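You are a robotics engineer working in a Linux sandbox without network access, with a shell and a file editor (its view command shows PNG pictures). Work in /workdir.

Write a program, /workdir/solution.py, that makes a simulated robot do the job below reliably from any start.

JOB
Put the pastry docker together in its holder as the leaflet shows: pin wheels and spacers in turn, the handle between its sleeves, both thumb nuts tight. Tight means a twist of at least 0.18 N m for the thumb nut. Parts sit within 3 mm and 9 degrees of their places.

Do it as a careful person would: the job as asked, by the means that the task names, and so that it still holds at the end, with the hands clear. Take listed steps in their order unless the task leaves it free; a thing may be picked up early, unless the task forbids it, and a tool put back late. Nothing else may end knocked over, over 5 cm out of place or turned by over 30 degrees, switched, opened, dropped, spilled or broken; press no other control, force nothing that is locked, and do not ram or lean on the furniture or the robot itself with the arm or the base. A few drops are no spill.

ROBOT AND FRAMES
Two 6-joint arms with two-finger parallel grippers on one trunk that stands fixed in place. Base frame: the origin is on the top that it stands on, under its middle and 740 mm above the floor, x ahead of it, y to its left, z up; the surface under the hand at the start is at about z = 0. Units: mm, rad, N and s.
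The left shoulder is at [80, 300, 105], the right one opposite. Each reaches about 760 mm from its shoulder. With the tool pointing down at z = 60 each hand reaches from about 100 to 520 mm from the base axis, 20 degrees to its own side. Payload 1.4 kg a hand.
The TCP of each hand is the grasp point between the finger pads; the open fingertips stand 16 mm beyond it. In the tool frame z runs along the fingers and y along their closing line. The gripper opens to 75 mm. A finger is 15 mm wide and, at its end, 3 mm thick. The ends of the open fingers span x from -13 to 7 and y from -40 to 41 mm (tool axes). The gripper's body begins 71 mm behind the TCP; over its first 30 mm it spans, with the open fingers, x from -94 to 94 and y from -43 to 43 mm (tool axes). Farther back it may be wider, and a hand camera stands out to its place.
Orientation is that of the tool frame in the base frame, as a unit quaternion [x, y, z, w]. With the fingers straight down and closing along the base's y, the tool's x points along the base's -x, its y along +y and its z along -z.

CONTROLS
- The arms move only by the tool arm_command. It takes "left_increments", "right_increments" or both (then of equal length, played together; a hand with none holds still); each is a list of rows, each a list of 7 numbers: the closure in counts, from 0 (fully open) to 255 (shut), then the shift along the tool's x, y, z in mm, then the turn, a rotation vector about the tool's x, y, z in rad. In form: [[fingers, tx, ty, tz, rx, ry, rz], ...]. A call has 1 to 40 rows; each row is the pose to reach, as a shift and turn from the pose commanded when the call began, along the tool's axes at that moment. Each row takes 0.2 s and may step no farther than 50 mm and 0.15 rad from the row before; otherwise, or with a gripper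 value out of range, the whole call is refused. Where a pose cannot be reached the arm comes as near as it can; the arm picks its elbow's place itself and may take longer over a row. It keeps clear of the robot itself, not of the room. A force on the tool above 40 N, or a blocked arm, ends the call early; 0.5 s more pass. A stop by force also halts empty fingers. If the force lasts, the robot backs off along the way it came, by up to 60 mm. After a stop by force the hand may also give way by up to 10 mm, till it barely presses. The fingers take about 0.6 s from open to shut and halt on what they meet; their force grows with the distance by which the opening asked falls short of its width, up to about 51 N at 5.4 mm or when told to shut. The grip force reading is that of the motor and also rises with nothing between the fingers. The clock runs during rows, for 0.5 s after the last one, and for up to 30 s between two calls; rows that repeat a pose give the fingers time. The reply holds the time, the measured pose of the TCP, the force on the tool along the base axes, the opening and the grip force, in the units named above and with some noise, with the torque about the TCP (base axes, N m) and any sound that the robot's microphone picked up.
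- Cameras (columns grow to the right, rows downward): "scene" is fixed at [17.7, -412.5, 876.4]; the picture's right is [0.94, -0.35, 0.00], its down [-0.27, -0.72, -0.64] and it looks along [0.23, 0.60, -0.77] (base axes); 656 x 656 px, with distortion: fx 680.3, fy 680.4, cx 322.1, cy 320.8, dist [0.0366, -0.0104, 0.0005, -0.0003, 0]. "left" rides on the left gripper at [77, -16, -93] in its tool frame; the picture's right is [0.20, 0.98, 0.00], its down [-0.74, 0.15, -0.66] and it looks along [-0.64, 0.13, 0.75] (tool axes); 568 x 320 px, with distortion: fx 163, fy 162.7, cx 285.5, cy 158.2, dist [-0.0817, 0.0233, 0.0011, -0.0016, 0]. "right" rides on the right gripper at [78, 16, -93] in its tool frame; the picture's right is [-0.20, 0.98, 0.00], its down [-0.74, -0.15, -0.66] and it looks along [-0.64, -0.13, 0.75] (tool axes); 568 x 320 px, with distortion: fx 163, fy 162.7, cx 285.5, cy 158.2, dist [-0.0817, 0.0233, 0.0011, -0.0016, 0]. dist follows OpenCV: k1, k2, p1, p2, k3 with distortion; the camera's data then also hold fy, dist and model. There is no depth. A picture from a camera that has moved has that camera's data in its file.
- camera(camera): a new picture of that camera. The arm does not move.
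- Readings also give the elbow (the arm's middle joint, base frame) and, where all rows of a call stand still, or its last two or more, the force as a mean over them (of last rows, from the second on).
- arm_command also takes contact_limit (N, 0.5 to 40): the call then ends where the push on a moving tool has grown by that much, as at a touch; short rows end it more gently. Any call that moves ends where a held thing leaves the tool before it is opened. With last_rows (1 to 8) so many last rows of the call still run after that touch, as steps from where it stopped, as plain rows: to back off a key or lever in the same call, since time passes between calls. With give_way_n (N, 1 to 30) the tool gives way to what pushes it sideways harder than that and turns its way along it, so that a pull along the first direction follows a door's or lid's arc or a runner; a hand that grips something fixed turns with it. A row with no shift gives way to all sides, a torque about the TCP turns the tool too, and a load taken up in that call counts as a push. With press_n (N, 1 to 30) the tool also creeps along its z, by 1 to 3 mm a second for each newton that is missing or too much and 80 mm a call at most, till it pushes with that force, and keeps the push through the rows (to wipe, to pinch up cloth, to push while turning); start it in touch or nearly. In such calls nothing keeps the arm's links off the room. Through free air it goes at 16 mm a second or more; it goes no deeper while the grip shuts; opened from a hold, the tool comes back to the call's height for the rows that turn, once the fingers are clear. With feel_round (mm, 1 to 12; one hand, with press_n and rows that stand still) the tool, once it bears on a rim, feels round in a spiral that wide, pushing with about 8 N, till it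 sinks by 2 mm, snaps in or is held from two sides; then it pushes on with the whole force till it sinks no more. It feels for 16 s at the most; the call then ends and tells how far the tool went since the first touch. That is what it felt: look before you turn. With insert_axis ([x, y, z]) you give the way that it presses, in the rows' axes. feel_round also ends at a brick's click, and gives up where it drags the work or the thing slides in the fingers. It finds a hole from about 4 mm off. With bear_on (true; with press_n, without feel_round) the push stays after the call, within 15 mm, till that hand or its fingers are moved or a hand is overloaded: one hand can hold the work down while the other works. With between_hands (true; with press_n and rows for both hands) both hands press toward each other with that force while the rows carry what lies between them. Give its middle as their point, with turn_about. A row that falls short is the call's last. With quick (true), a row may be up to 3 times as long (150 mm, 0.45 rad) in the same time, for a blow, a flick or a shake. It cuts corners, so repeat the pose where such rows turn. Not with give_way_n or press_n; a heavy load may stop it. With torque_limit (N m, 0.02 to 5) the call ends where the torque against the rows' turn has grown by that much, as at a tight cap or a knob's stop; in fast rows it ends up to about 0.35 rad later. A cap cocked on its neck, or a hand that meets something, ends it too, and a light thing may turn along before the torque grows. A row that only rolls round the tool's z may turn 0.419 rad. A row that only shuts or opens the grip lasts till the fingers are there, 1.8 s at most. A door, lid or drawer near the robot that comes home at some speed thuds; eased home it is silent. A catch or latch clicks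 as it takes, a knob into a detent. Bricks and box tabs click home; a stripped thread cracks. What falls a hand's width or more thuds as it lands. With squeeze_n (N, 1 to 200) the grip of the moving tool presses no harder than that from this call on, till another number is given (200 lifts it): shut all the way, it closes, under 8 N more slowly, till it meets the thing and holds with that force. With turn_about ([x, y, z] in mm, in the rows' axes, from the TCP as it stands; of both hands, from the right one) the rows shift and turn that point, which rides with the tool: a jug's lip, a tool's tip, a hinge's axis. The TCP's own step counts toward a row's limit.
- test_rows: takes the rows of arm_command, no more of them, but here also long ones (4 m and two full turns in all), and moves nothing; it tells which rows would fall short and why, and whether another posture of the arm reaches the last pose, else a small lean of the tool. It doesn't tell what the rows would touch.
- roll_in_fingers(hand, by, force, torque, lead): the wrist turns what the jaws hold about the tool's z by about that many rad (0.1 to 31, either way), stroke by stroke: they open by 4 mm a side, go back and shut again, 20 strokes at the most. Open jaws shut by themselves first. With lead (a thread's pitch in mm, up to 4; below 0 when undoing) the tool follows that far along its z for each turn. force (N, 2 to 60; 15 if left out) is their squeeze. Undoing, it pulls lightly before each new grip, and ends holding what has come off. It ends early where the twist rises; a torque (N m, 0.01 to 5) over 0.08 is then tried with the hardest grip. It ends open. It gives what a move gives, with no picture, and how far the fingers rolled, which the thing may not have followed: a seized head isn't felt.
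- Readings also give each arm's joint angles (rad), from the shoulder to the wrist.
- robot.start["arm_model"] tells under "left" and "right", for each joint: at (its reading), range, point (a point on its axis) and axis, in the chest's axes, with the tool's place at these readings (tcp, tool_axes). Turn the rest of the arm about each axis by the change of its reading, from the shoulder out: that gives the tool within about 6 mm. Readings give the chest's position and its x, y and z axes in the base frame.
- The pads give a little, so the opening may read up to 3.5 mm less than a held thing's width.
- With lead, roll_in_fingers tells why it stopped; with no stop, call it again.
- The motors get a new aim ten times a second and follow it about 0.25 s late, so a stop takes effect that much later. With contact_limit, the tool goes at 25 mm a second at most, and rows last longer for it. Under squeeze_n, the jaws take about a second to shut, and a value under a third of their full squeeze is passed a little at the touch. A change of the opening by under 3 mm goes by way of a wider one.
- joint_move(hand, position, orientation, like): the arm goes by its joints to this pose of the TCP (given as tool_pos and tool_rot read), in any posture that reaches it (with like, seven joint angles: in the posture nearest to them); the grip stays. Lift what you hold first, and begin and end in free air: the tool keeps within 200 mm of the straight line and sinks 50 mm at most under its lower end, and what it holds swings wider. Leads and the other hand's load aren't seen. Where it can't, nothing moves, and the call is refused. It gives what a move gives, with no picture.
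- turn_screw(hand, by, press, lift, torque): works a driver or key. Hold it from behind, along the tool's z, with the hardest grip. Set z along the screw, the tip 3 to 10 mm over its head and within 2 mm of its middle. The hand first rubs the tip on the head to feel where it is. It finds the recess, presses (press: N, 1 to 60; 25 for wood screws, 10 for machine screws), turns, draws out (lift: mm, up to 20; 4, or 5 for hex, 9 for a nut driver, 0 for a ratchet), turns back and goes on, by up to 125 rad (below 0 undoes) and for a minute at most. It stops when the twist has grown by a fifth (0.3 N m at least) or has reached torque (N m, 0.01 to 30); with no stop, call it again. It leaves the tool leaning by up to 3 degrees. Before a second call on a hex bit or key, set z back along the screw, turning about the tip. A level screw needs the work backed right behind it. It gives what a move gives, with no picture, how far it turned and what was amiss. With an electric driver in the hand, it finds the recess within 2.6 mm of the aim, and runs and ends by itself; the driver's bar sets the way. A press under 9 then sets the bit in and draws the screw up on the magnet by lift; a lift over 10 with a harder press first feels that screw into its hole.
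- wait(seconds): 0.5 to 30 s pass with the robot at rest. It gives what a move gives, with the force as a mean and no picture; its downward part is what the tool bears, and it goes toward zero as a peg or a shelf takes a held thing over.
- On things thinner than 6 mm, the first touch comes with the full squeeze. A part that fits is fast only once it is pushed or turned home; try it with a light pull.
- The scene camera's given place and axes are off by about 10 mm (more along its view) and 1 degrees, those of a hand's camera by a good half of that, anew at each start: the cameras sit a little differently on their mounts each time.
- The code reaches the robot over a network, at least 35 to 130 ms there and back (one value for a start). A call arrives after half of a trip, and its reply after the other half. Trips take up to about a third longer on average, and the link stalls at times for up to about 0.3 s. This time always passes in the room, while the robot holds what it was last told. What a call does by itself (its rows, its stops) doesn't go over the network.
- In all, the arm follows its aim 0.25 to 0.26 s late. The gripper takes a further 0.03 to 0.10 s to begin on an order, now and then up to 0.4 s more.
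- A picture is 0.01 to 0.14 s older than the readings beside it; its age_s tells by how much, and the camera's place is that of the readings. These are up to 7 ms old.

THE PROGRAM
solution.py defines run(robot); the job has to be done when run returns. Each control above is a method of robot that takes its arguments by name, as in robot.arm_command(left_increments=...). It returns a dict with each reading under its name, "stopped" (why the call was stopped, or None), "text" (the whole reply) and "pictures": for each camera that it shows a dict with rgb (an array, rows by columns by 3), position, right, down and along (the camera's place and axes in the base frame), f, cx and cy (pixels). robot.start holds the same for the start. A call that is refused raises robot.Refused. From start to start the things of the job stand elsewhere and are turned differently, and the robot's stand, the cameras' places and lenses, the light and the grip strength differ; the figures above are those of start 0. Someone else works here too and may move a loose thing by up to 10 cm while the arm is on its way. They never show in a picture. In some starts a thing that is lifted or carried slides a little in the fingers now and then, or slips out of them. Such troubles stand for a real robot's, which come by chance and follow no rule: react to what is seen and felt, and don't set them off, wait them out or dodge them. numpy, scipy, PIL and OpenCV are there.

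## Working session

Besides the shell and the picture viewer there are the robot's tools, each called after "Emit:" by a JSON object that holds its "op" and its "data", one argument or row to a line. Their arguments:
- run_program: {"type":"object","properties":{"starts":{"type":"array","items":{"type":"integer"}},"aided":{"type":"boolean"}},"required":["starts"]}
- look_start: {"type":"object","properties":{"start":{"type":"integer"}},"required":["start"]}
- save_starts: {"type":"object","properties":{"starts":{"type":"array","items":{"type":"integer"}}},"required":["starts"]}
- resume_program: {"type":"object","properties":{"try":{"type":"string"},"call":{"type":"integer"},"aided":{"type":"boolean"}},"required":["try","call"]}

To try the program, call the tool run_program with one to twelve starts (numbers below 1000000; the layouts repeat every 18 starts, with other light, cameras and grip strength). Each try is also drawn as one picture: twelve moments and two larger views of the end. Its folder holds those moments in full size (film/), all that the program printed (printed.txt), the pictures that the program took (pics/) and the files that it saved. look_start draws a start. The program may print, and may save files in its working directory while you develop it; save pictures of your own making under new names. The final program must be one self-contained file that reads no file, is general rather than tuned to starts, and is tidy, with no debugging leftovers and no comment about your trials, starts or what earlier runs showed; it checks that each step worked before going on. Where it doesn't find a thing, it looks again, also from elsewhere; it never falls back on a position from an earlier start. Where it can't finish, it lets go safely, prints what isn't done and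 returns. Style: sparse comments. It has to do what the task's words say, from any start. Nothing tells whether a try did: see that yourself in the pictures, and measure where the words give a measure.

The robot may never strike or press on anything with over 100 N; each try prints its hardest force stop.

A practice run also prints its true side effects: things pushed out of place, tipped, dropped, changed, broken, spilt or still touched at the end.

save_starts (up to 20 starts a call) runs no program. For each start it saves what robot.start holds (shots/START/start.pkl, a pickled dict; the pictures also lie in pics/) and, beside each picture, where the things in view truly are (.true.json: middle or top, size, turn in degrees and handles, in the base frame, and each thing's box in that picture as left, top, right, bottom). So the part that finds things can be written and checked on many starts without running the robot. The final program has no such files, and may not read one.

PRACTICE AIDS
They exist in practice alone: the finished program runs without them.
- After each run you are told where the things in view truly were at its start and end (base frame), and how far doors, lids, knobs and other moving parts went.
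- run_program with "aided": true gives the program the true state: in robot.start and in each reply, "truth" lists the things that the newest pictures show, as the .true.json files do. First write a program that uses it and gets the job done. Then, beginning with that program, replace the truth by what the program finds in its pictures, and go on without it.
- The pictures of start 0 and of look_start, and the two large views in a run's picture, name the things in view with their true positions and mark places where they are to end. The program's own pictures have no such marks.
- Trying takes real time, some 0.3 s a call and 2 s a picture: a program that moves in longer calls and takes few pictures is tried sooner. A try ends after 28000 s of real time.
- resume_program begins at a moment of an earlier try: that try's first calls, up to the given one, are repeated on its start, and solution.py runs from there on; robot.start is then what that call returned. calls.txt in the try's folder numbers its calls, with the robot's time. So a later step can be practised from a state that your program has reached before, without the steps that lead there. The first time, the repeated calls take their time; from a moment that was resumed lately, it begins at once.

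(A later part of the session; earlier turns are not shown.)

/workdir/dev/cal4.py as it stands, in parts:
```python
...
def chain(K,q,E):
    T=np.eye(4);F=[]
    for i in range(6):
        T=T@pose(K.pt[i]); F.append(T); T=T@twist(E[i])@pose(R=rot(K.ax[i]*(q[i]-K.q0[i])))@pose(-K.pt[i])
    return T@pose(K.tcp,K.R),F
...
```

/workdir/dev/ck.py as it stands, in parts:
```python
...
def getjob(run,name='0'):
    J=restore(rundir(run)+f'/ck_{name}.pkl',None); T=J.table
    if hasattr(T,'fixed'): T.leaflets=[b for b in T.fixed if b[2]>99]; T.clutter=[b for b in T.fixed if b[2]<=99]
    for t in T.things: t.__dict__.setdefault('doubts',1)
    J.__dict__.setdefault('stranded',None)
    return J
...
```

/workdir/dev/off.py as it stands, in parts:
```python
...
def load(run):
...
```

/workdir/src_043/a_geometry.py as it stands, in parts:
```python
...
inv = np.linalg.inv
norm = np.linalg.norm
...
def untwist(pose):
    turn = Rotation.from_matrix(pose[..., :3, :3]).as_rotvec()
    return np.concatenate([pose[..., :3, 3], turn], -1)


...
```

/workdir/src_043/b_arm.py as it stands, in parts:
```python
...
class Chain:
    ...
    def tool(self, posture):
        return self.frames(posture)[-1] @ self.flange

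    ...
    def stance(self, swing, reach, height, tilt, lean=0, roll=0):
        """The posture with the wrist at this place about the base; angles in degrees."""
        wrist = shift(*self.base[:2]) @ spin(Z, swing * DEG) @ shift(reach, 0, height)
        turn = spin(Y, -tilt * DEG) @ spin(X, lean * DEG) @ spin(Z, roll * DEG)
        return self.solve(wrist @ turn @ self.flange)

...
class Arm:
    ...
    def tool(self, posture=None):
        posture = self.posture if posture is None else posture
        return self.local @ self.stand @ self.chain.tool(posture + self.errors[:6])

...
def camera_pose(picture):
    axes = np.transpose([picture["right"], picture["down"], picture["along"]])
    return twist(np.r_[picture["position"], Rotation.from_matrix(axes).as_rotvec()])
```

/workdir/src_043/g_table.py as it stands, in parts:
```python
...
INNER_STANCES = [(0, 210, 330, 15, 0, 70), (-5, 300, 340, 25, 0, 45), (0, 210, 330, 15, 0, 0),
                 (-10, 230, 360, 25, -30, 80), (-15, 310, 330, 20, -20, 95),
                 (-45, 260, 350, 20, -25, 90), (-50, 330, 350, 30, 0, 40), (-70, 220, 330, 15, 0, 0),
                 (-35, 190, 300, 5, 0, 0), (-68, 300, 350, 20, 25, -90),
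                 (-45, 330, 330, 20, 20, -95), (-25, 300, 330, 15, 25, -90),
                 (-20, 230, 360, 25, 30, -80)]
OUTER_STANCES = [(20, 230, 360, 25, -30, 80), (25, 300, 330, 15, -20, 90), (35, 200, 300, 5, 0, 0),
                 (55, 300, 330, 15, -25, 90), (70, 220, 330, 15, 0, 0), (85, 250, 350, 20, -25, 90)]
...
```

Emit:
{"op": "run_program", "data": {
  "starts": [122,109,111,115,117,118,120,124,121,123,112,110]
}}

```text
start 122: the program ran to its end; ended at 1165 s after 828 calls; force stops 0; side effects: none; picture: runs/043_start122/film.png
truly, at the start (base frame, mm): docker frame middle [377.0, -295.0, 24.0], turned -180.0 degrees; pin wheel middle [184.0, 182.0, 7.0], turned 97.0 degrees; spacer ring middle [590.0, 279.0, 6.0], turned 171.0 degrees; pin wheel middle [266.0, 250.0, 7.0], turned 116.0 degrees; spacer ring middle [215.0, 78.0, 6.0], turned 134.0 degrees; pin wheel middle [157.0, 343.0, 7.0], turned 115.0 degrees; spacer ring middle [378.0, 450.0, 6.0], turned 54.0 degrees; pin wheel middle [296.0, 344.0, 7.0], turned -158.0 degrees; spacer ring middle [542.0, 330.0, 6.0], turned 129.0 degrees; pin wheel middle [412.0, 229.0, 7.0], turned -152.0 degrees; long sleeve middle [440.0, -10.0, 24.0], turned 90.0 degrees; long sleeve middle [435.0, -163.0, 24.0], turned -156.0 degrees; docker handle middle [273.0, -131.0, 12.0], turned -51.0 degrees; cheek plate middle [371.0, 51.0, 16.0], turned -91.0 degrees; thumb nut middle [381.0, -106.0, 7.0], turned 5.0 degrees; thumb nut middle [449.0, -77.0, 7.0], turned 73.0 degrees
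truly, at the end (base frame, mm): docker frame middle [281.0, 20.0, 86.0], turned -91.0 degrees; pin wheel middle [282.0, 48.0, 36.0], turned 96.0 degrees; spacer ring middle [282.0, 48.0, 126.0], turned 168.0 degrees; pin wheel middle [282.0, 48.0, 113.0], turned 111.0 degrees; spacer ring middle [282.0, 48.0, 100.0], turned 132.0 degrees; pin wheel middle [282.0, 48.0, 139.0], turned 142.0 degrees; spacer ring middle [282.0, 48.0, 75.0], turned -39.0 degrees; pin wheel middle [282.0, 48.0, 88.0], turned 147.0 degrees; pin wheel middle [282.0, 48.0, 62.0], turned -159.0 degrees; long sleeve middle [281.0, -7.0, 51.0], turned 88.0 degrees; long sleeve middle [281.0, -8.0, 124.0], turned -152.0 degrees; docker handle middle [280.0, -67.0, 85.0], turned -91.0 degrees; cheek plate middle [281.0, 20.0, 151.0], turned -90.0 degrees; thumb nut middle [281.0, -8.0, 161.0], turned 19.0 degrees; thumb nut middle [281.0, 48.0, 161.0], turned 67.0 degrees; cube tin middle [241.0, -450.0, 28.0], turned -93.0 degrees

start 109: the program ran to its end; ended at 1318 s after 923 calls; force stops 0; side effects: none; picture: runs/043_start109/film.png
truly, at the start (base frame, mm): docker frame middle [328.0, -9.0, 24.0], turned -161.0 degrees; pin wheel middle [170.0, 414.0, 7.0], turned 74.0 degrees; spacer ring middle [149.0, 240.0, 6.0], turned 79.0 degrees; pin wheel middle [116.0, 559.0, 7.0], turned 140.0 degrees; spacer ring middle [391.0, 267.0, 6.0], turned 27.0 degrees; pin wheel middle [219.0, 640.0, 7.0], turned 109.0 degrees; spacer ring middle [248.0, 437.0, 6.0], turned -106.0 degrees; pin wheel middle [209.0, 558.0, 7.0], turned -179.0 degrees; spacer ring middle [369.0, 475.0, 6.0], turned -102.0 degrees; pin wheel middle [346.0, 555.0, 7.0], turned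 82.0 degrees; long sleeve middle [259.0, 163.0, 24.0], turned 127.0 degrees; long sleeve middle [436.0, 216.0, 24.0], turned -137.0 degrees; docker handle middle [119.0, 45.0, 12.0], turned -59.0 degrees; cheek plate middle [324.0, 399.0, 16.0], turned -77.0 degrees; thumb nut middle [289.0, 298.0, 7.0], turned 69.0 degrees; thumb nut middle [378.0, 208.0, 7.0], turned 64.0 degrees
truly, at the end (base frame, mm): docker frame middle [231.0, 320.0, 86.0], turned -91.0 degrees; pin wheel middle [232.0, 348.0, 139.0], turned 97.0 degrees; spacer ring middle [232.0, 348.0, 126.0], turned 122.0 degrees; pin wheel middle [232.0, 348.0, 113.0], turned 55.0 degrees; spacer ring middle [232.0, 347.0, 100.0], turned 33.0 degrees; pin wheel middle [232.0, 348.0, 62.0], turned 51.0 degrees; pin wheel middle [231.0, 347.0, 36.0], turned 126.0 degrees; spacer ring middle [232.0, 348.0, 75.0], turned -106.0 degrees; pin wheel middle [232.0, 347.0, 88.0], turned 78.0 degrees; long sleeve middle [231.0, 292.0, 124.0], turned 136.0 degrees; long sleeve middle [232.0, 292.0, 51.0], turned -134.0 degrees; docker handle middle [230.0, 233.0, 85.0], turned -91.0 degrees; cheek plate middle [231.0, 320.0, 151.0], turned -91.0 degrees; thumb nut middle [231.0, 292.0, 161.0], turned 106.0 degrees; thumb nut middle [231.0, 348.0, 161.0], turned 126.0 degrees; cube tin middle [191.0, -245.0, 28.0], turned -86.0 degrees

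start 111: the program ran to its end; ended at 1116 s after 754 calls; force stops 0; side effects: none; picture: runs/043_start111/film.png
truly, at the start (base frame, mm): docker frame middle [439.0, -248.0, 24.0], turned 165.0 degrees; pin wheel middle [196.0, 187.0, 7.0], turned 120.0 degrees; spacer ring middle [448.0, 2.0, 6.0], turned -85.0 degrees; pin wheel middle [264.0, 292.0, 7.0], turned 128.0 degrees; pin wheel middle [290.0, 427.0, 7.0], turned 141.0 degrees; spacer ring middle [337.0, 158.0, 6.0], turned 144.0 degrees; pin wheel middle [369.0, 341.0, 7.0], turned -175.0 degrees; spacer ring middle [396.0, 448.0, 6.0], turned -56.0 degrees; pin wheel middle [369.0, 266.0, 7.0], turned -6.0 degrees; long sleeve middle [386.0, -5.0, 24.0], turned 90.0 degrees; long sleeve middle [490.0, -1.0, 24.0], turned 106.0 degrees; docker handle middle [266.0, -112.0, 12.0], turned -99.0 degrees; cheek plate middle [420.0, 105.0, 16.0], turned -76.0 degrees; thumb nut middle [374.0, -52.0, 7.0], turned 113.0 degrees; thumb nut middle [445.0, -55.0, 7.0], turned 83.0 degrees; drying board middle [437.0, -255.0, 10.0], turned -105.0 degrees
truly, at the end (base frame, mm): docker frame middle [281.0, 70.0, 86.0], turned -91.0 degrees; pin wheel middle [282.0, 99.0, 36.0], turned 109.0 degrees; pin wheel middle [282.0, 98.0, 88.0], turned 66.0 degrees; spacer ring middle [282.0, 98.0, 126.0], turned -99.0 degrees; pin wheel middle [282.0, 98.0, 62.0], turned 67.0 degrees; spacer ring middle [282.0, 98.0, 100.0], turned 143.0 degrees; pin wheel middle [282.0, 98.0, 113.0], turned 96.0 degrees; pin wheel middle [282.0, 98.0, 139.0], turned -11.0 degrees; long sleeve middle [280.0, 42.0, 124.0], turned 91.0 degrees; long sleeve middle [281.0, 42.0, 51.0], turned 101.0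 degrees; docker handle middle [279.0, -17.0, 85.0], turned -91.0 degrees; cheek plate middle [282.0, 70.0, 151.0], turned -91.0 degrees; thumb nut middle [281.0, 42.0, 161.0], turned 135.0 degrees; thumb nut middle [281.0, 98.0, 161.0], turned 94.0 degrees; cube tin middle [241.0, -400.0, 28.0], turned -93.0 degrees; cube tin middle [341.0, -400.0, 28.0], turned -88.0 degrees

start 115: the program ran to its end; ended at 1083 s after 743 calls; force stops 0; side effects: none; picture: runs/043_start115/film.png
truly, at the start (base frame, mm): docker frame middle [398.0, -231.0, 24.0], turned 179.0 degrees; pin wheel middle [192.0, 205.0, 7.0], turned 94.0 degrees; spacer ring middle [127.0, 113.0, 6.0], turned -111.0 degrees; pin wheel middle [248.0, 292.0, 7.0], turned 117.0 degrees; spacer ring middle [462.0, 49.0, 6.0], turned -83.0 degrees; pin wheel middle [294.0, 439.0, 7.0], turned 131.0 degrees; spacer ring middle [505.0, 362.0, 6.0], turned -132.0 degrees; pin wheel middle [417.0, 342.0, 7.0], turned 146.0 degrees; spacer ring middle [613.0, 338.0, 6.0], turned 158.0 degrees; pin wheel middle [290.0, 203.0, 7.0], turned -179.0 degrees; long sleeve middle [404.0, 67.0, 24.0], turned -48.0 degrees; long sleeve middle [465.0, -55.0, 24.0], turned 94.0 degrees; docker handle middle [168.0, -160.0, 12.0], turned -126.0 degrees; cheek plate middle [379.0, 154.0, 16.0], turned -75.0 degrees; thumb nut middle [426.0, 4.0, 7.0], turned 90.0 degrees; thumb nut middle [338.0, -61.0, 7.0], turned -77.0 degrees
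truly, at the end (base frame, mm): docker frame middle [281.0, 70.0, 86.0], turned -91.0 degrees; pin wheel middle [282.0, 98.0, 36.0], turned 100.0 degrees; pin wheel middle [282.0, 98.0, 139.0], turned 46.0 degrees; pin wheel middle [282.0, 98.0, 88.0], turned 55.0 degrees; spacer ring middle [282.0, 98.0, 49.0], turned 179.0 degrees; pin wheel middle [282.0, 98.0, 113.0], turned 145.0 degrees; spacer ring middle [282.0, 98.0, 126.0], turned 111.0 degrees; pin wheel middle [282.0, 98.0, 62.0], turned 134.0 degrees; long sleeve middle [281.0, 42.0, 51.0], turned -68.0 degrees; long sleeve middle [280.0, 42.0, 124.0], turned 92.0 degrees; docker handle middle [279.0, -17.0, 85.0], turned -91.0 degrees; cheek plate middle [282.0, 70.0, 151.0], turned -91.0 degrees; thumb nut middle [281.0, 98.0, 161.0], turned 58.0 degrees; thumb nut middle [281.0, 42.0, 161.0], turned -128.0 degrees; cube tin middle [241.0, -400.0, 28.0], turned -93.0 degrees; cube tin middle [341.0, -400.0, 28.0], turned -88.0 degrees

start 117: the program ran to its end; ended at 1101 s after 776 calls; force stops 0; side effects: none; picture: runs/043_start117/film.png
truly, at the start (base frame, mm): docker frame middle [387.0, -327.0, 24.0], turned 176.0 degrees; pin wheel middle [175.0, 9.0, 7.0], turned 96.0 degrees; spacer ring middle [355.0, 31.0, 6.0], turned 149.0 degrees; pin wheel middle [249.0, 106.0, 7.0], turned 131.0 degrees; spacer ring middle [351.0, 348.0, 6.0], turned 99.0 degrees; pin wheel middle [243.0, 256.0, 7.0], turned 143.0 degrees; spacer ring middle [467.0, 228.0, 6.0], turned 177.0 degrees; pin wheel middle [350.0, 250.0, 7.0], turned 140.0 degrees; spacer ring middle [138.0, 126.0, 6.0], turned -134.0 degrees; pin wheel middle [364.0, 139.0, 7.0], turned -143.0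 degrees; long sleeve middle [355.0, -53.0, 24.0], turned -15.0 degrees; long sleeve middle [482.0, -121.0, 24.0], turned 62.0 degrees; docker handle middle [175.0, -352.0, 12.0], turned -91.0 degrees; cheek plate middle [428.0, 33.0, 16.0], turned -76.0 degrees; thumb nut middle [342.0, -159.0, 7.0], turned 83.0 degrees; thumb nut middle [243.0, -214.0, 7.0], turned 71.0 degrees
truly, at the end (base frame, mm): docker frame middle [281.0, -30.0, 86.0], turned -91.0 degrees; pin wheel middle [282.0, -3.0, 139.0], turned 98.0 degrees; pin wheel middle [282.0, -3.0, 113.0], turned 125.0 degrees; pin wheel middle [282.0, -3.0, 88.0], turned 81.0 degrees; pin wheel middle [282.0, -3.0, 62.0], turned 81.0 degrees; pin wheel middle [282.0, -2.0, 36.0], turned -144.0 degrees; long sleeve middle [280.0, -58.0, 124.0], turned 46.0 degrees; long sleeve middle [281.0, -58.0, 51.0], turned 64.0 degrees; docker handle middle [279.0, -117.0, 85.0], turned -91.0 degrees; cheek plate middle [281.0, -30.0, 151.0], turned -91.0 degrees; thumb nut middle [280.0, -58.0, 161.0], turned 40.0 degrees; thumb nut middle [282.0, -2.0, 161.0], turned 91.0 degrees; cube tin middle [241.0, -500.0, 28.0], turned -93.0 degrees; cube tin middle [241.0, -595.0, 28.0], turned -86.0 degrees; cube tin middle [341.0, -500.0, 28.0], turned -88.0 degrees; cube tin middle [341.0, -595.0, 28.0], turned -95.0 degrees

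start 118: the program ran to its end; ended at 1223 s after 844 calls; force stops 0; side effects: none; picture: runs/043_start118/film.png
truly, at the start (base frame, mm): docker frame middle [458.0, -445.0, 24.0], turned 168.0 degrees; pin wheel middle [250.0, 6.0, 7.0], turned 86.0 degrees; spacer ring middle [500.0, -210.0, 6.0], turned 171.0 degrees; pin wheel middle [192.0, 84.0, 7.0], turned 96.0 degrees; spacer ring middle [197.0, -122.0, 6.0], turned 49.0 degrees; pin wheel middle [300.0, 229.0, 7.0], turned 146.0 degrees; spacer ring middle [419.0, 225.0, 6.0], turned 68.0 degrees; pin wheel middle [474.0, 82.0, 7.0], turned 167.0 degrees; spacer ring middle [462.0, 0.0, 6.0], turned -108.0 degrees; pin wheel middle [386.0, 50.0, 7.0], turned -178.0 degrees; long sleeve middle [296.0, -241.0, 24.0], turned 93.0 degrees; long sleeve middle [428.0, -267.0, 24.0], turned 71.0 degrees; docker handle middle [209.0, -391.0, 12.0], turned -151.0 degrees; cheek plate middle [417.0, -83.0, 16.0], turned -125.0 degrees; thumb nut middle [306.0, -295.0, 7.0], turned -59.0 degrees; thumb nut middle [429.0, -218.0, 7.0], turned 101.0 degrees
truly, at the end (base frame, mm): docker frame middle [281.0, -130.0, 86.0], turned -90.0 degrees; pin wheel middle [281.0, -102.0, 113.0], turned 82.0 degrees; spacer ring middle [282.0, -102.0, 100.0], turned 171.0 degrees; pin wheel middle [281.0, -102.0, 62.0], turned 94.0 degrees; spacer ring middle [281.0, -102.0, 126.0], turned 49.0 degrees; pin wheel middle [281.0, -102.0, 36.0], turned 98.0 degrees; spacer ring middle [281.0, -102.0, 49.0], turned 8.0 degrees; pin wheel middle [282.0, -102.0, 139.0], turned 168.0 degrees; spacer ring middle [282.0, -102.0, 75.0], turned -105.0 degrees; pin wheel middle [282.0, -102.0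, 88.0], turned -170.0 degrees; long sleeve middle [281.0, -158.0, 124.0], turned 88.0 degrees; long sleeve middle [281.0, -157.0, 51.0], turned 96.0 degrees; docker handle middle [280.0, -217.0, 85.0], turned -90.0 degrees; cheek plate middle [281.0, -130.0, 151.0], turned -90.0 degrees; thumb nut middle [281.0, -158.0, 161.0], turned -123.0 degrees; thumb nut middle [281.0, -102.0, 161.0], turned 94.0 degrees

start 120: the program ran to its end; ended at 1299 s after 909 calls; force stops 0; side effects: none; picture: runs/043_start120/film.png
truly, at the start (base frame, mm): docker frame middle [437.0, -329.0, 24.0], turned -180.0 degrees; pin wheel middle [263.0, 105.0, 7.0], turned 105.0 degrees; spacer ring middle [152.0, 52.0, 6.0], turned 36.0 degrees; pin wheel middle [263.0, 195.0, 7.0], turned 113.0 degrees; spacer ring middle [212.0, -23.0, 6.0], turned -69.0 degrees; pin wheel middle [183.0, 323.0, 7.0], turned 122.0 degrees; spacer ring middle [122.0, 122.0, 6.0], turned 68.0 degrees; pin wheel middle [378.0, 257.0, 7.0], turned 82.0 degrees; spacer ring middle [452.0, 134.0, 6.0], turned 170.0 degrees; pin wheel middle [361.0, 157.0, 7.0], turned -180.0 degrees; long sleeve middle [379.0, -50.0, 24.0], turned 80.0 degrees; long sleeve middle [460.0, -166.0, 24.0], turned 17.0 degrees; docker handle middle [281.0, -251.0, 12.0], turned 95.0 degrees; cheek plate middle [372.0, 32.0, 16.0], turned -110.0 degrees; thumb nut middle [450.0, -94.0, 7.0], turned 72.0 degrees; thumb nut middle [328.0, -75.0, 7.0], turned 128.0 degrees
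truly, at the end (base frame, mm): docker frame middle [281.0, -30.0, 86.0], turned -91.0 degrees; pin wheel middle [281.0, -2.0, 36.0], turned 111.0 degrees; pin wheel middle [282.0, -2.0, 62.0], turned 110.0 degrees; spacer ring middle [281.0, -2.0, 126.0], turned -72.0 degrees; pin wheel middle [281.0, -2.0, 139.0], turned 18.0 degrees; pin wheel middle [281.0, -2.0, 113.0], turned 21.0 degrees; spacer ring middle [281.0, -2.0, 100.0], turned 170.0 degrees; pin wheel middle [281.0, -2.0, 88.0], turned -173.0 degrees; long sleeve middle [281.0, -58.0, 51.0], turned 66.0 degrees; long sleeve middle [281.0, -58.0, 124.0], turned 20.0 degrees; docker handle middle [280.0, -117.0, 85.0], turned -91.0 degrees; cheek plate middle [280.0, -30.0, 151.0], turned -91.0 degrees; thumb nut middle [281.0, -2.0, 161.0], turned 19.0 degrees; thumb nut middle [281.0, -58.0, 161.0], turned -165.0 degrees; cube tin middle [241.0, -500.0, 28.0], turned -93.0 degrees; cube tin middle [341.0, -500.0, 28.0], turned -88.0 degrees

start 124: the program ran to its end; ended at 1002 s after 705 calls; force stops 0; side effects: none; picture: runs/043_start124/film.png
truly, at the start (base frame, mm): docker frame middle [371.0, -255.0, 24.0], turned 151.0 degrees; pin wheel middle [180.0, 102.0, 7.0], turned 100.0 degrees; spacer ring middle [452.0, 334.0, 6.0], turned 8.0 degrees; pin wheel middle [251.0, 206.0, 7.0], turned 133.0 degrees; spacer ring middle [292.0, 361.0, 6.0], turned 34.0 degrees; pin wheel middle [212.0, 397.0, 7.0], turned 122.0 degrees; spacer ring middle [430.0, 157.0, 6.0], turned 39.0 degrees; pin wheel middle [365.0, 378.0, 7.0], turned -170.0 degrees; spacer ring middle [78.0, 73.0, 6.0], turned 156.0 degrees; pin wheel middle [371.0, 243.0, 7.0], turned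 -148.0 degrees; long sleeve middle [444.0, -16.0, 24.0], turned 84.0 degrees; long sleeve middle [472.0, 27.0, 24.0], turned 103.0 degrees; docker handle middle [234.0, -116.0, 12.0], turned -67.0 degrees; cheek plate middle [352.0, 69.0, 16.0], turned -61.0 degrees; thumb nut middle [335.0, -20.0, 7.0], turned 83.0 degrees; thumb nut middle [325.0, -106.0, 7.0], turned 149.0 degrees
truly, at the end (base frame, mm): docker frame middle [281.0, 70.0, 86.0], turned -91.0 degrees; pin wheel middle [281.0, 98.0, 88.0], turned 100.0 degrees; pin wheel middle [282.0, 98.0, 139.0], turned 127.0 degrees; pin wheel middle [282.0, 98.0, 113.0], turned 21.0 degrees; pin wheel middle [281.0, 98.0, 36.0], turned 127.0 degrees; spacer ring middle [282.0, 98.0, 126.0], turned -127.0 degrees; pin wheel middle [282.0, 99.0, 62.0], turned -152.0 degrees; long sleeve middle [280.0, 42.0, 51.0], turned 86.0 degrees; long sleeve middle [280.0, 42.0, 124.0], turned 102.0 degrees; docker handle middle [280.0, -17.0, 85.0], turned -91.0 degrees; cheek plate middle [281.0, 70.0, 151.0], turned -92.0 degrees; thumb nut middle [281.0, 42.0, 161.0], turned 28.0 degrees; thumb nut middle [281.0, 98.0, 161.0], turned 111.0 degrees; cube tin middle [241.0, -400.0, 28.0], turned -93.0 degrees; cube tin middle [241.0, -495.0, 28.0], turned -86.0 degrees; cube tin middle [341.0, -400.0, 28.0], turned -88.0 degrees

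start 121: the program ran to its end; ended at 1251 s after 877 calls; force stops 0; side effects: none; picture: runs/043_start121/film.png
truly, at the start (base frame, mm): docker frame middle [445.0, -336.0, 24.0], turned 173.0 degrees; pin wheel middle [174.0, 58.0, 7.0], turned 55.0 degrees; spacer ring middle [389.0, -58.0, 6.0], turned 23.0 degrees; pin wheel middle [161.0, 222.0, 7.0], turned 128.0 degrees; spacer ring middle [433.0, -186.0, 6.0], turned -130.0 degrees; pin wheel middle [261.0, 168.0, 7.0], turned 127.0 degrees; spacer ring middle [212.0, -77.0, 6.0], turned 167.0 degrees; pin wheel middle [441.0, 227.0, 7.0], turned 136.0 degrees; spacer ring middle [451.0, 300.0, 6.0], turned -160.0 degrees; pin wheel middle [350.0, 156.0, 7.0], turned -158.0 degrees; long sleeve middle [438.0, 4.0, 24.0], turned 93.0 degrees; long sleeve middle [487.0, -93.0, 24.0], turned 95.0 degrees; docker handle middle [282.0, -271.0, 12.0], turned -102.0 degrees; cheek plate middle [367.0, 44.0, 16.0], turned -106.0 degrees; thumb nut middle [275.0, -163.0, 7.0], turned 98.0 degrees; thumb nut middle [379.0, -216.0, 7.0], turned 19.0 degrees
truly, at the end (base frame, mm): docker frame middle [281.0, -30.0, 86.0], turned -91.0 degrees; pin wheel middle [281.0, -2.0, 113.0], turned 52.0 degrees; spacer ring middle [281.0, -2.0, 126.0], turned 23.0 degrees; pin wheel middle [281.0, -2.0, 139.0], turned -102.0 degrees; spacer ring middle [281.0, -2.0, 100.0], turned -132.0 degrees; pin wheel middle [281.0, -2.0, 62.0], turned 132.0 degrees; pin wheel middle [282.0, -2.0, 36.0], turned 100.0 degrees; pin wheel middle [281.0, -2.0, 88.0], turned -158.0 degrees; long sleeve middle [280.0, -59.0, 51.0], turned 92.0 degrees; long sleeve middle [281.0, -58.0, 124.0], turned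 85.0 degrees; docker handle middle [280.0, -117.0, 85.0], turned -91.0 degrees; cheek plate middle [281.0, -30.0, 151.0], turned -92.0 degrees; thumb nut middle [280.0, -58.0, 161.0], turned 123.0 degrees; thumb nut middle [281.0, -2.0, 161.0], turned 69.0 degrees; cube tin middle [241.0, -500.0, 28.0], turned -93.0 degrees; cube tin middle [341.0, -500.0, 28.0], turned -88.0 degrees

start 123: the program ran to its end; ended at 1221 s after 840 calls; force stops 0; side effects: none; picture: runs/043_start123/film.png
truly, at the start (base frame, mm): docker frame middle [419.0, -164.0, 24.0], turned 180.0 degrees; pin wheel middle [205.0, 229.0, 7.0], turned 94.0 degrees; spacer ring middle [348.0, 251.0, 6.0], turned 99.0 degrees; pin wheel middle [266.0, 336.0, 7.0], turned 102.0 degrees; spacer ring middle [338.0, 154.0, 6.0], turned -81.0 degrees; pin wheel middle [141.0, 463.0, 7.0], turned -103.0 degrees; spacer ring middle [434.0, 330.0, 6.0], turned 38.0 degrees; pin wheel middle [419.0, 454.0, 7.0], turned 152.0 degrees; spacer ring middle [127.0, 351.0, 6.0], turned -111.0 degrees; pin wheel middle [350.0, 314.0, 7.0], turned 180.0 degrees; long sleeve middle [443.0, 91.0, 24.0], turned 78.0 degrees; long sleeve middle [436.0, 14.0, 24.0], turned 66.0 degrees; docker handle middle [266.0, -43.0, 12.0], turned -75.0 degrees; cheek plate middle [446.0, 211.0, 16.0], turned -122.0 degrees; thumb nut middle [352.0, 82.0, 7.0], turned -46.0 degrees; thumb nut middle [255.0, 68.0, 7.0], turned 53.0 degrees
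truly, at the end (base frame, mm): docker frame middle [281.0, 170.0, 86.0], turned -91.0 degrees; pin wheel middle [281.0, 198.0, 139.0], turned 125.0 degrees; pin wheel middle [281.0, 198.0, 62.0], turned 51.0 degrees; pin wheel middle [282.0, 198.0, 113.0], turned 136.0 degrees; pin wheel middle [282.0, 198.0, 36.0], turned 89.0 degrees; pin wheel middle [282.0, 198.0, 88.0], turned 170.0 degrees; long sleeve middle [281.0, 143.0, 51.0], turned 80.0 degrees; long sleeve middle [280.0, 142.0, 124.0], turned 66.0 degrees; docker handle middle [280.0, 83.0, 85.0], turned -91.0 degrees; cheek plate middle [280.0, 171.0, 151.0], turned 90.0 degrees; thumb nut middle [281.0, 142.0, 161.0], turned 19.0 degrees; thumb nut middle [281.0, 198.0, 161.0], turned 113.0 degrees; cube tin middle [241.0, -300.0, 28.0], turned -93.0 degrees; cube tin middle [241.0, -395.0, 28.0], turned -86.0 degrees; cube tin middle [341.0, -300.0, 28.0], turned -88.0 degrees; cube tin middle [341.0, -395.0, 28.0], turned -95.0 degrees

start 112: the program ran to its end; ended at 1189 s after 818 calls; force stops 0; side effects: none; picture: runs/043_start112/film.png
truly, at the start (base frame, mm): docker frame middle [449.0, -230.0, 24.0], turned 180.0 degrees; pin wheel middle [211.0, 111.0, 7.0], turned 128.0 degrees; spacer ring middle [463.0, 191.0, 6.0], turned 156.0 degrees; pin wheel middle [160.0, 254.0, 7.0], turned -20.0 degrees; spacer ring middle [378.0, 79.0, 6.0], turned -65.0 degrees; pin wheel middle [189.0, 421.0, 7.0], turned 137.0 degrees; spacer ring middle [330.0, 463.0, 6.0], turned -124.0 degrees; pin wheel middle [247.0, 304.0, 7.0], turned 158.0 degrees; spacer ring middle [470.0, 374.0, 6.0], turned -82.0 degrees; pin wheel middle [405.0, 279.0, 7.0], turned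 161.0 degrees; long sleeve middle [380.0, 19.0, 24.0], turned 14.0 degrees; long sleeve middle [414.0, -98.0, 24.0], turned 103.0 degrees; docker handle middle [163.0, -154.0, 12.0], turned -17.0 degrees; cheek plate middle [445.0, 88.0, 16.0], turned -73.0 degrees; thumb nut middle [292.0, -46.0, 7.0], turned -142.0 degrees; thumb nut middle [306.0, -164.0, 7.0], turned 103.0 degrees
truly, at the end (base frame, mm): docker frame middle [281.0, 70.0, 86.0], turned -91.0 degrees; pin wheel middle [281.0, 97.0, 113.0], turned 127.0 degrees; spacer ring middle [282.0, 97.0, 49.0], turned 157.0 degrees; pin wheel middle [281.0, 97.0, 139.0], turned 53.0 degrees; spacer ring middle [281.0, 97.0, 126.0], turned -66.0 degrees; pin wheel middle [281.0, 98.0, 88.0], turned 21.0 degrees; pin wheel middle [281.0, 98.0, 62.0], turned 96.0 degrees; spacer ring middle [281.0, 98.0, 75.0], turned -143.0 degrees; pin wheel middle [281.0, 98.0, 36.0], turned 142.0 degrees; long sleeve middle [280.0, 42.0, 124.0], turned 19.0 degrees; long sleeve middle [281.0, 42.0, 51.0], turned 86.0 degrees; docker handle middle [280.0, -17.0, 85.0], turned -91.0 degrees; cheek plate middle [281.0, 70.0, 151.0], turned -91.0 degrees; thumb nut middle [281.0, 98.0, 161.0], turned -116.0 degrees; thumb nut middle [280.0, 42.0, 161.0], turned 151.0 degrees; cube tin middle [241.0, -400.0, 28.0], turned -93.0 degrees

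start 110: the program ran to its end; ended at 1187 s after 821 calls; force stops 0; side effects: none; picture: runs/043_start110/film.png
truly, at the start (base frame, mm): docker frame middle [354.0, -154.0, 24.0], turned -178.0 degrees; pin wheel middle [156.0, 242.0, 7.0], turned 61.0 degrees; spacer ring middle [313.0, 567.0, 6.0], turned -87.0 degrees; pin wheel middle [250.0, 318.0, 7.0], turned 128.0 degrees; spacer ring middle [121.0, 590.0, 6.0], turned -57.0 degrees; pin wheel middle [262.0, 439.0, 7.0], turned 152.0 degrees; spacer ring middle [166.0, 467.0, 6.0], turned -80.0 degrees; pin wheel middle [344.0, 495.0, 7.0], turned -178.0 degrees; spacer ring middle [454.0, 350.0, 6.0], turned 63.0 degrees; pin wheel middle [390.0, 354.0, 7.0], turned -168.0 degrees; long sleeve middle [342.0, 205.0, 24.0], turned 115.0 degrees; long sleeve middle [446.0, 146.0, 24.0], turned 67.0 degrees; docker handle middle [125.0, 6.0, 12.0], turned 89.0 degrees; cheek plate middle [416.0, 225.0, 16.0], turned -116.0 degrees; thumb nut middle [261.0, 35.0, 7.0], turned 37.0 degrees; thumb nut middle [340.0, 60.0, 7.0], turned 122.0 degrees
truly, at the end (base frame, mm): docker frame middle [281.0, 170.0, 86.0], turned -91.0 degrees; pin wheel middle [282.0, 198.0, 139.0], turned 51.0 degrees; pin wheel middle [282.0, 198.0, 113.0], turned 68.0 degrees; pin wheel middle [282.0, 198.0, 88.0], turned 93.0 degrees; spacer ring middle [282.0, 198.0, 126.0], turned -158.0 degrees; pin wheel middle [282.0, 198.0, 62.0], turned 127.0 degrees; pin wheel middle [282.0, 198.0, 36.0], turned -173.0 degrees; long sleeve middle [280.0, 142.0, 124.0], turned -133.0 degrees; long sleeve middle [280.0, 143.0, 51.0], turned 77.0 degrees; docker handle middle [280.0, 83.0, 85.0],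 turned -91.0 degrees; cheek plate middle [281.0, 170.0, 151.0], turned 89.0 degrees; thumb nut middle [281.0, 198.0, 161.0], turned 88.0 degrees; thumb nut middle [281.0, 142.0, 161.0], turned 62.0 degrees; cube tin middle [241.0, -395.0, 28.0], turned -86.0 degrees; cube tin middle [241.0, -300.0, 28.0], turned -93.0 degrees; cube tin middle [341.0, -395.0, 28.0], turned -95.0 degrees
```

```bash
cd /workdir; ls runs/043_start122 | head; wc -c runs/043_start*/printed.txt 2>/dev/null | tail -13; sed -n '1,4p;818,829p' runs/043_start122/calls.txt | cut -c1-260; cat runs/043_start*/calls.txt | sed 's/-\?[0-9][0-9.e-]*/N/g' | cut -c1-200 | sort | uniq -c | sort -rn | head -30
```

```text
calls.txt
film
film.png
pics
printed.txt
solution.py
0 runs/043_start109/printed.txt
0 runs/043_start110/printed.txt
0 runs/043_start111/printed.txt
0 runs/043_start112/printed.txt
0 runs/043_start115/printed.txt
0 runs/043_start117/printed.txt
0 runs/043_start118/printed.txt
0 runs/043_start120/printed.txt
0 runs/043_start121/printed.txt
0 runs/043_start122/printed.txt
0 runs/043_start123/printed.txt
0 runs/043_start124/printed.txt
0 total
1 2.0 s arm_command
2 4.8 s arm_command
3 5.9 s wait
4 6.0 s camera
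818 1153.1 s arm_command
819 1154.3 s arm_command
820 1155.1 s arm_command
821 1155.8 s arm_command
822 1156.6 s arm_command
823 1157.4 s arm_command
824 1158.3 s arm_command
825 1159.5 s arm_command
826 1160.6 s wait
827 1160.7 s camera
828 1165.3 s arm_command
   7470 N N s arm_command
   1076 N N s wait
   1076 N N s camera
    216 N N s test_rows
```

View /workdir/runs/043_start123/film.png

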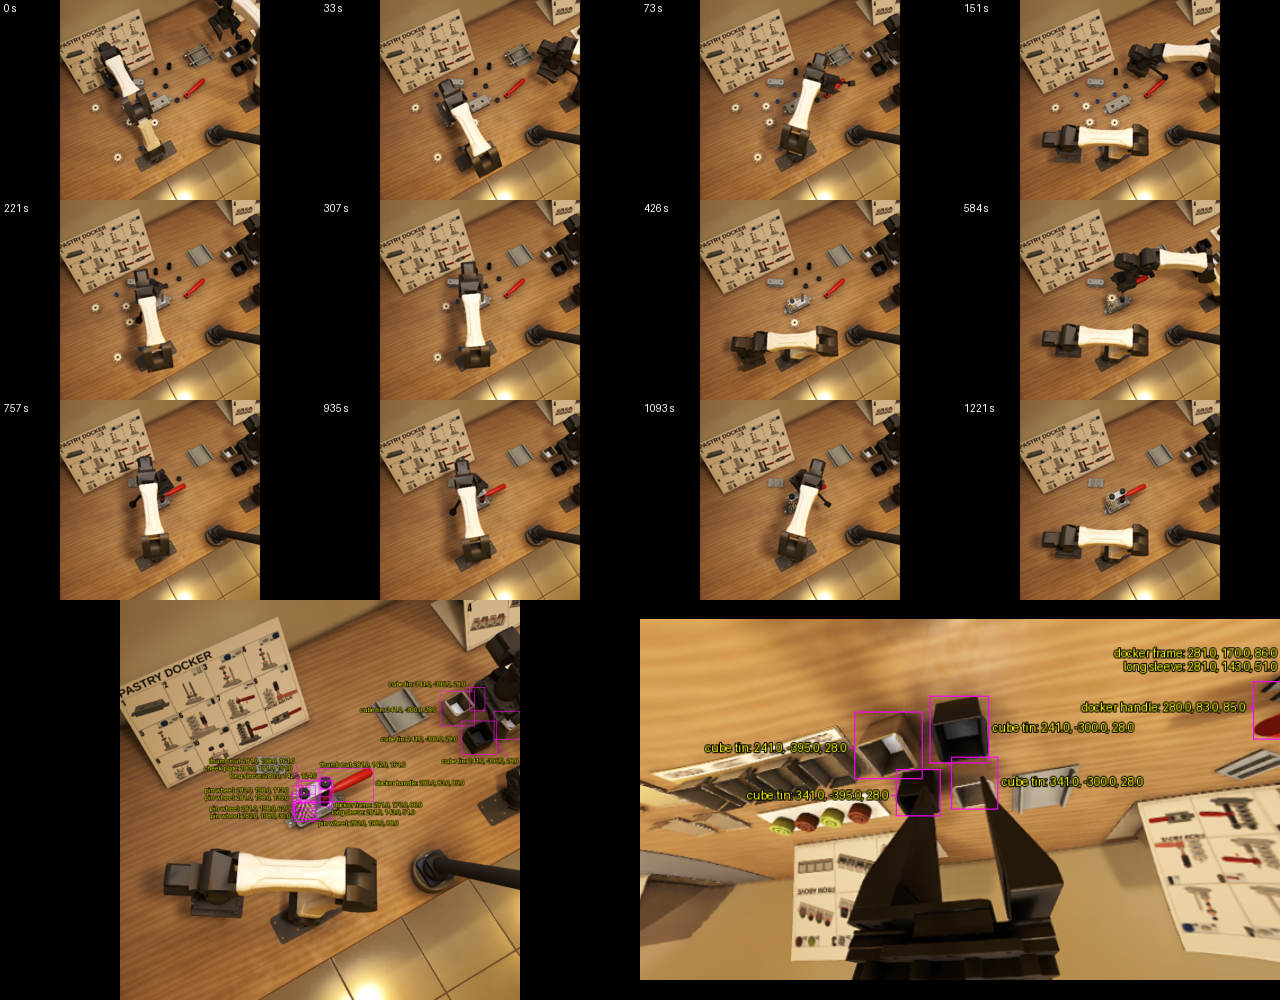

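```bash
cd /workdir; cmp solution.py runs/043_start122/solution.py && echo same; ls runs/043_start122/pics | sed -n '1,12p' | tr '\n' ' '; echo; f=$(ls runs/043_start122/pics/*.json | sed -n 40p); cut -c1-400 $f | tr -d '\n ' | cut -c1-500; echo; echo slips in 042:; grep -H "held thing left\|slipped out" runs/042_start*/trace.txt | grep SETBACK | cut -c10-90
```

```text
same
000_left.json 000_left.png 000_right.json 000_right.png 000_scene.json 000_scene.png 005_right.json 005_right.png 008_right.json 008_right.png 012_right.json 012_right.png 
{"position":[380.1,307.1,309.6],"right":[0.9172,-0.2122,0.3373],"down":[-0.3237,-0.8904,0.3201],"along":[0.2323,-0.4027,-0.8854],"f":163.0,"cx":285.5,"cy":158.2,"fy":162.7,"dist":[-0.0817,0.0233,0.0011,-0.0016,0],"model":"radial","age_s":0.044}

slips in 042:
start90/trace.txt:[106 158s] SETBACK the arm was held up: stopped in row 1 (left 
start90/trace.txt:[515 702s] SETBACK the arm was held up: stopped in row 1 (left 
start91/trace.txt:[506 736s] SETBACK the arm was held up: stopped in row 7 (left 
start95/trace.txt:[113 171s] SETBACK the handle slipped out < check_hold<line_up<
start98/trace.txt:[500 699s] SETBACK the arm was held up: stopped in row 1 (right
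```

```bash
cd /workdir/dev; cat > t62.py <<'E'
from ck import *
J=getjob('42.104','0'); T=J.table
for d in sorted(glob.glob('/workdir/runs/043_start*'))+['/workdir/runs/042_start90','/workdir/runs/042_start103']:
    ev=[]; prev=None; last=False
    for f in sorted(glob.glob(d+'/pics/*.json'),key=lambda f:int(f.split('/')[-1].split('_')[0])):
        n,side=f.split('/')[-1][:-5].split('_'); n=int(n)
        if n==0: continue
        arm=T.arms[side=='right']; m=[arm.outward,1,1,1,arm.outward,arm.outward]
        C=arm.chain.tool(np.array([arm.chain.stance(*np.multiply(r,m)) for r in INNER_STANCES+OUTER_STANCES]))@arm.drawn_mount
        e=untwist(inv(camera_pose(json.load(open(f))))@C); st=((norm(e[:,:3],axis=1)<22)&(norm(e[:,3:],axis=1)<.08)).any()
        if st and prev is not None:
            if not last: ev.append([prev,n,0])
            ev[-1][2]+=1
        if not st: prev=f'{n}{side[0]}'
        last=st
    print(d[-12:],ev)
E
python3 t62.py
```

```text
043_start109 []
043_start110 []
043_start111 [['421r', 425, 2]]
043_start112 [['165l', 169, 2]]
043_start115 []
043_start117 []
043_start118 [['384r', 388, 2]]
043_start120 [['163r', 167, 2]]
043_start121 [['204r', 208, 2]]
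043_start122 [['197l', 201, 2]]
043_start123 []
043_start124 []
/042_start90 [['116l', 134, 2], ['553l', 569, 2]]
042_start103 [['160r', 167, 2]]
```

```bash
cd /workdir; python3 - <<'E'
import glob,cv2,numpy as np
rows=[]
for s,n in ((111,421),(112,165),(118,384),(120,163),(121,204),(122,197)):
    fs=sorted(glob.glob(f'runs/043_start{s}/pics/*.png'),key=lambda f:int(f.split('/')[-1].split('_')[0]))
    i=[int(f.split('/')[-1].split('_')[0]) for f in fs].index(n); r=[]
    for k in (i-1,i,i+3):
        im=cv2.resize(cv2.imread(fs[k]),(480,270)); cv2.putText(im,f'{s} {fs[k].split("/")[-1]}',(4,16),0,.55,(0,255,0),2); r.append(im)
    rows.append(np.hstack(r))
cv2.imwrite('v/a.png',np.vstack(rows))
a=sorted(glob.glob('runs/043_start122/film/*')); print(a[:14])
E
```

```text
['runs/043_start122/film/00_0s.png', 'runs/043_start122/film/01_37s.png', 'runs/043_start122/film/02_78s.png', 'runs/043_start122/film/03_145s.png', 'runs/043_start122/film/04_205s.png', 'runs/043_start122/film/05_294s.png', 'runs/043_start122/film/06_363s.png', 'runs/043_start122/film/07_496s.png', 'runs/043_start122/film/08_682s.png', 'runs/043_start122/film/09_845s.png', 'runs/043_start122/film/10_997s.png', 'runs/043_start122/film/11_1165s.png']
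```

View /workdir/v/a.png

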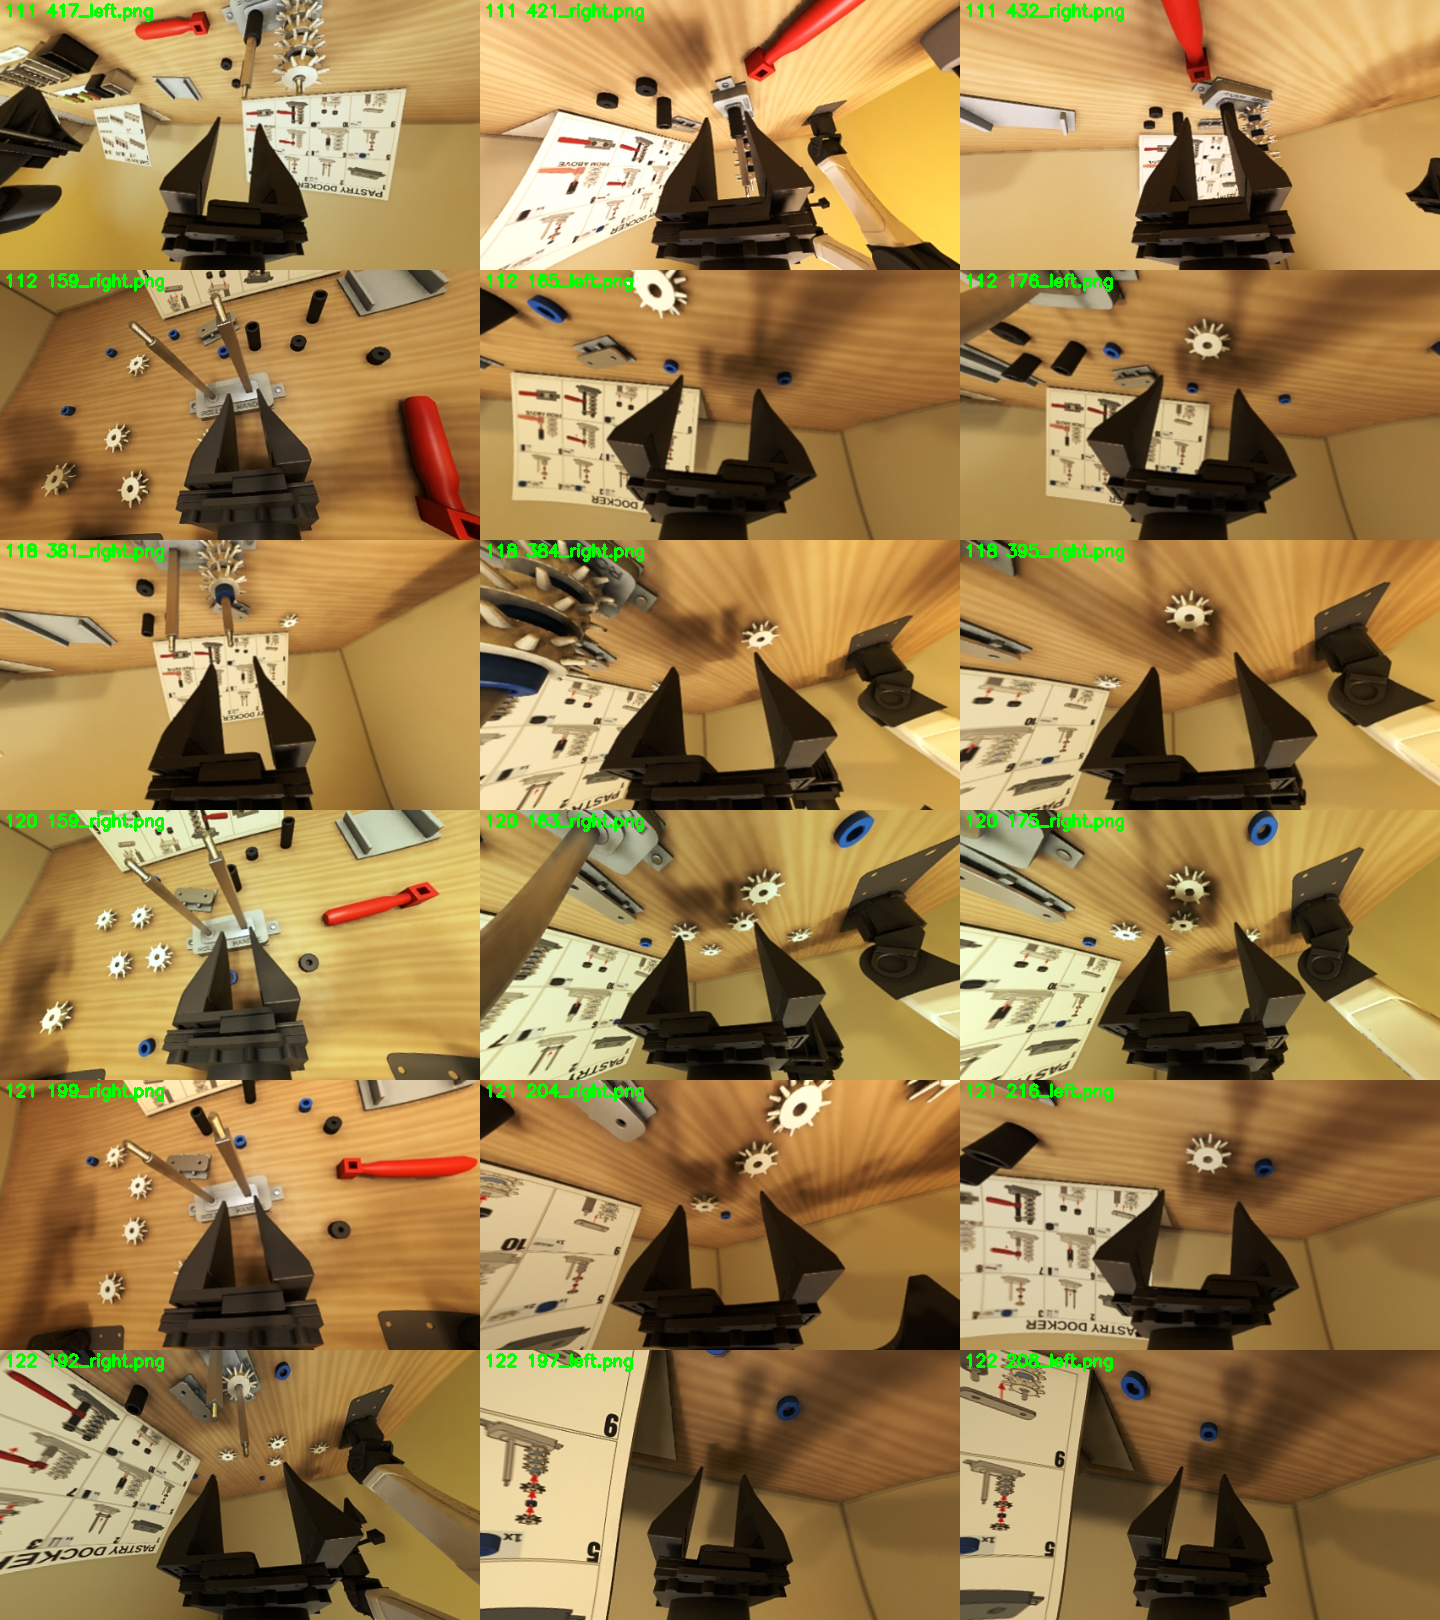

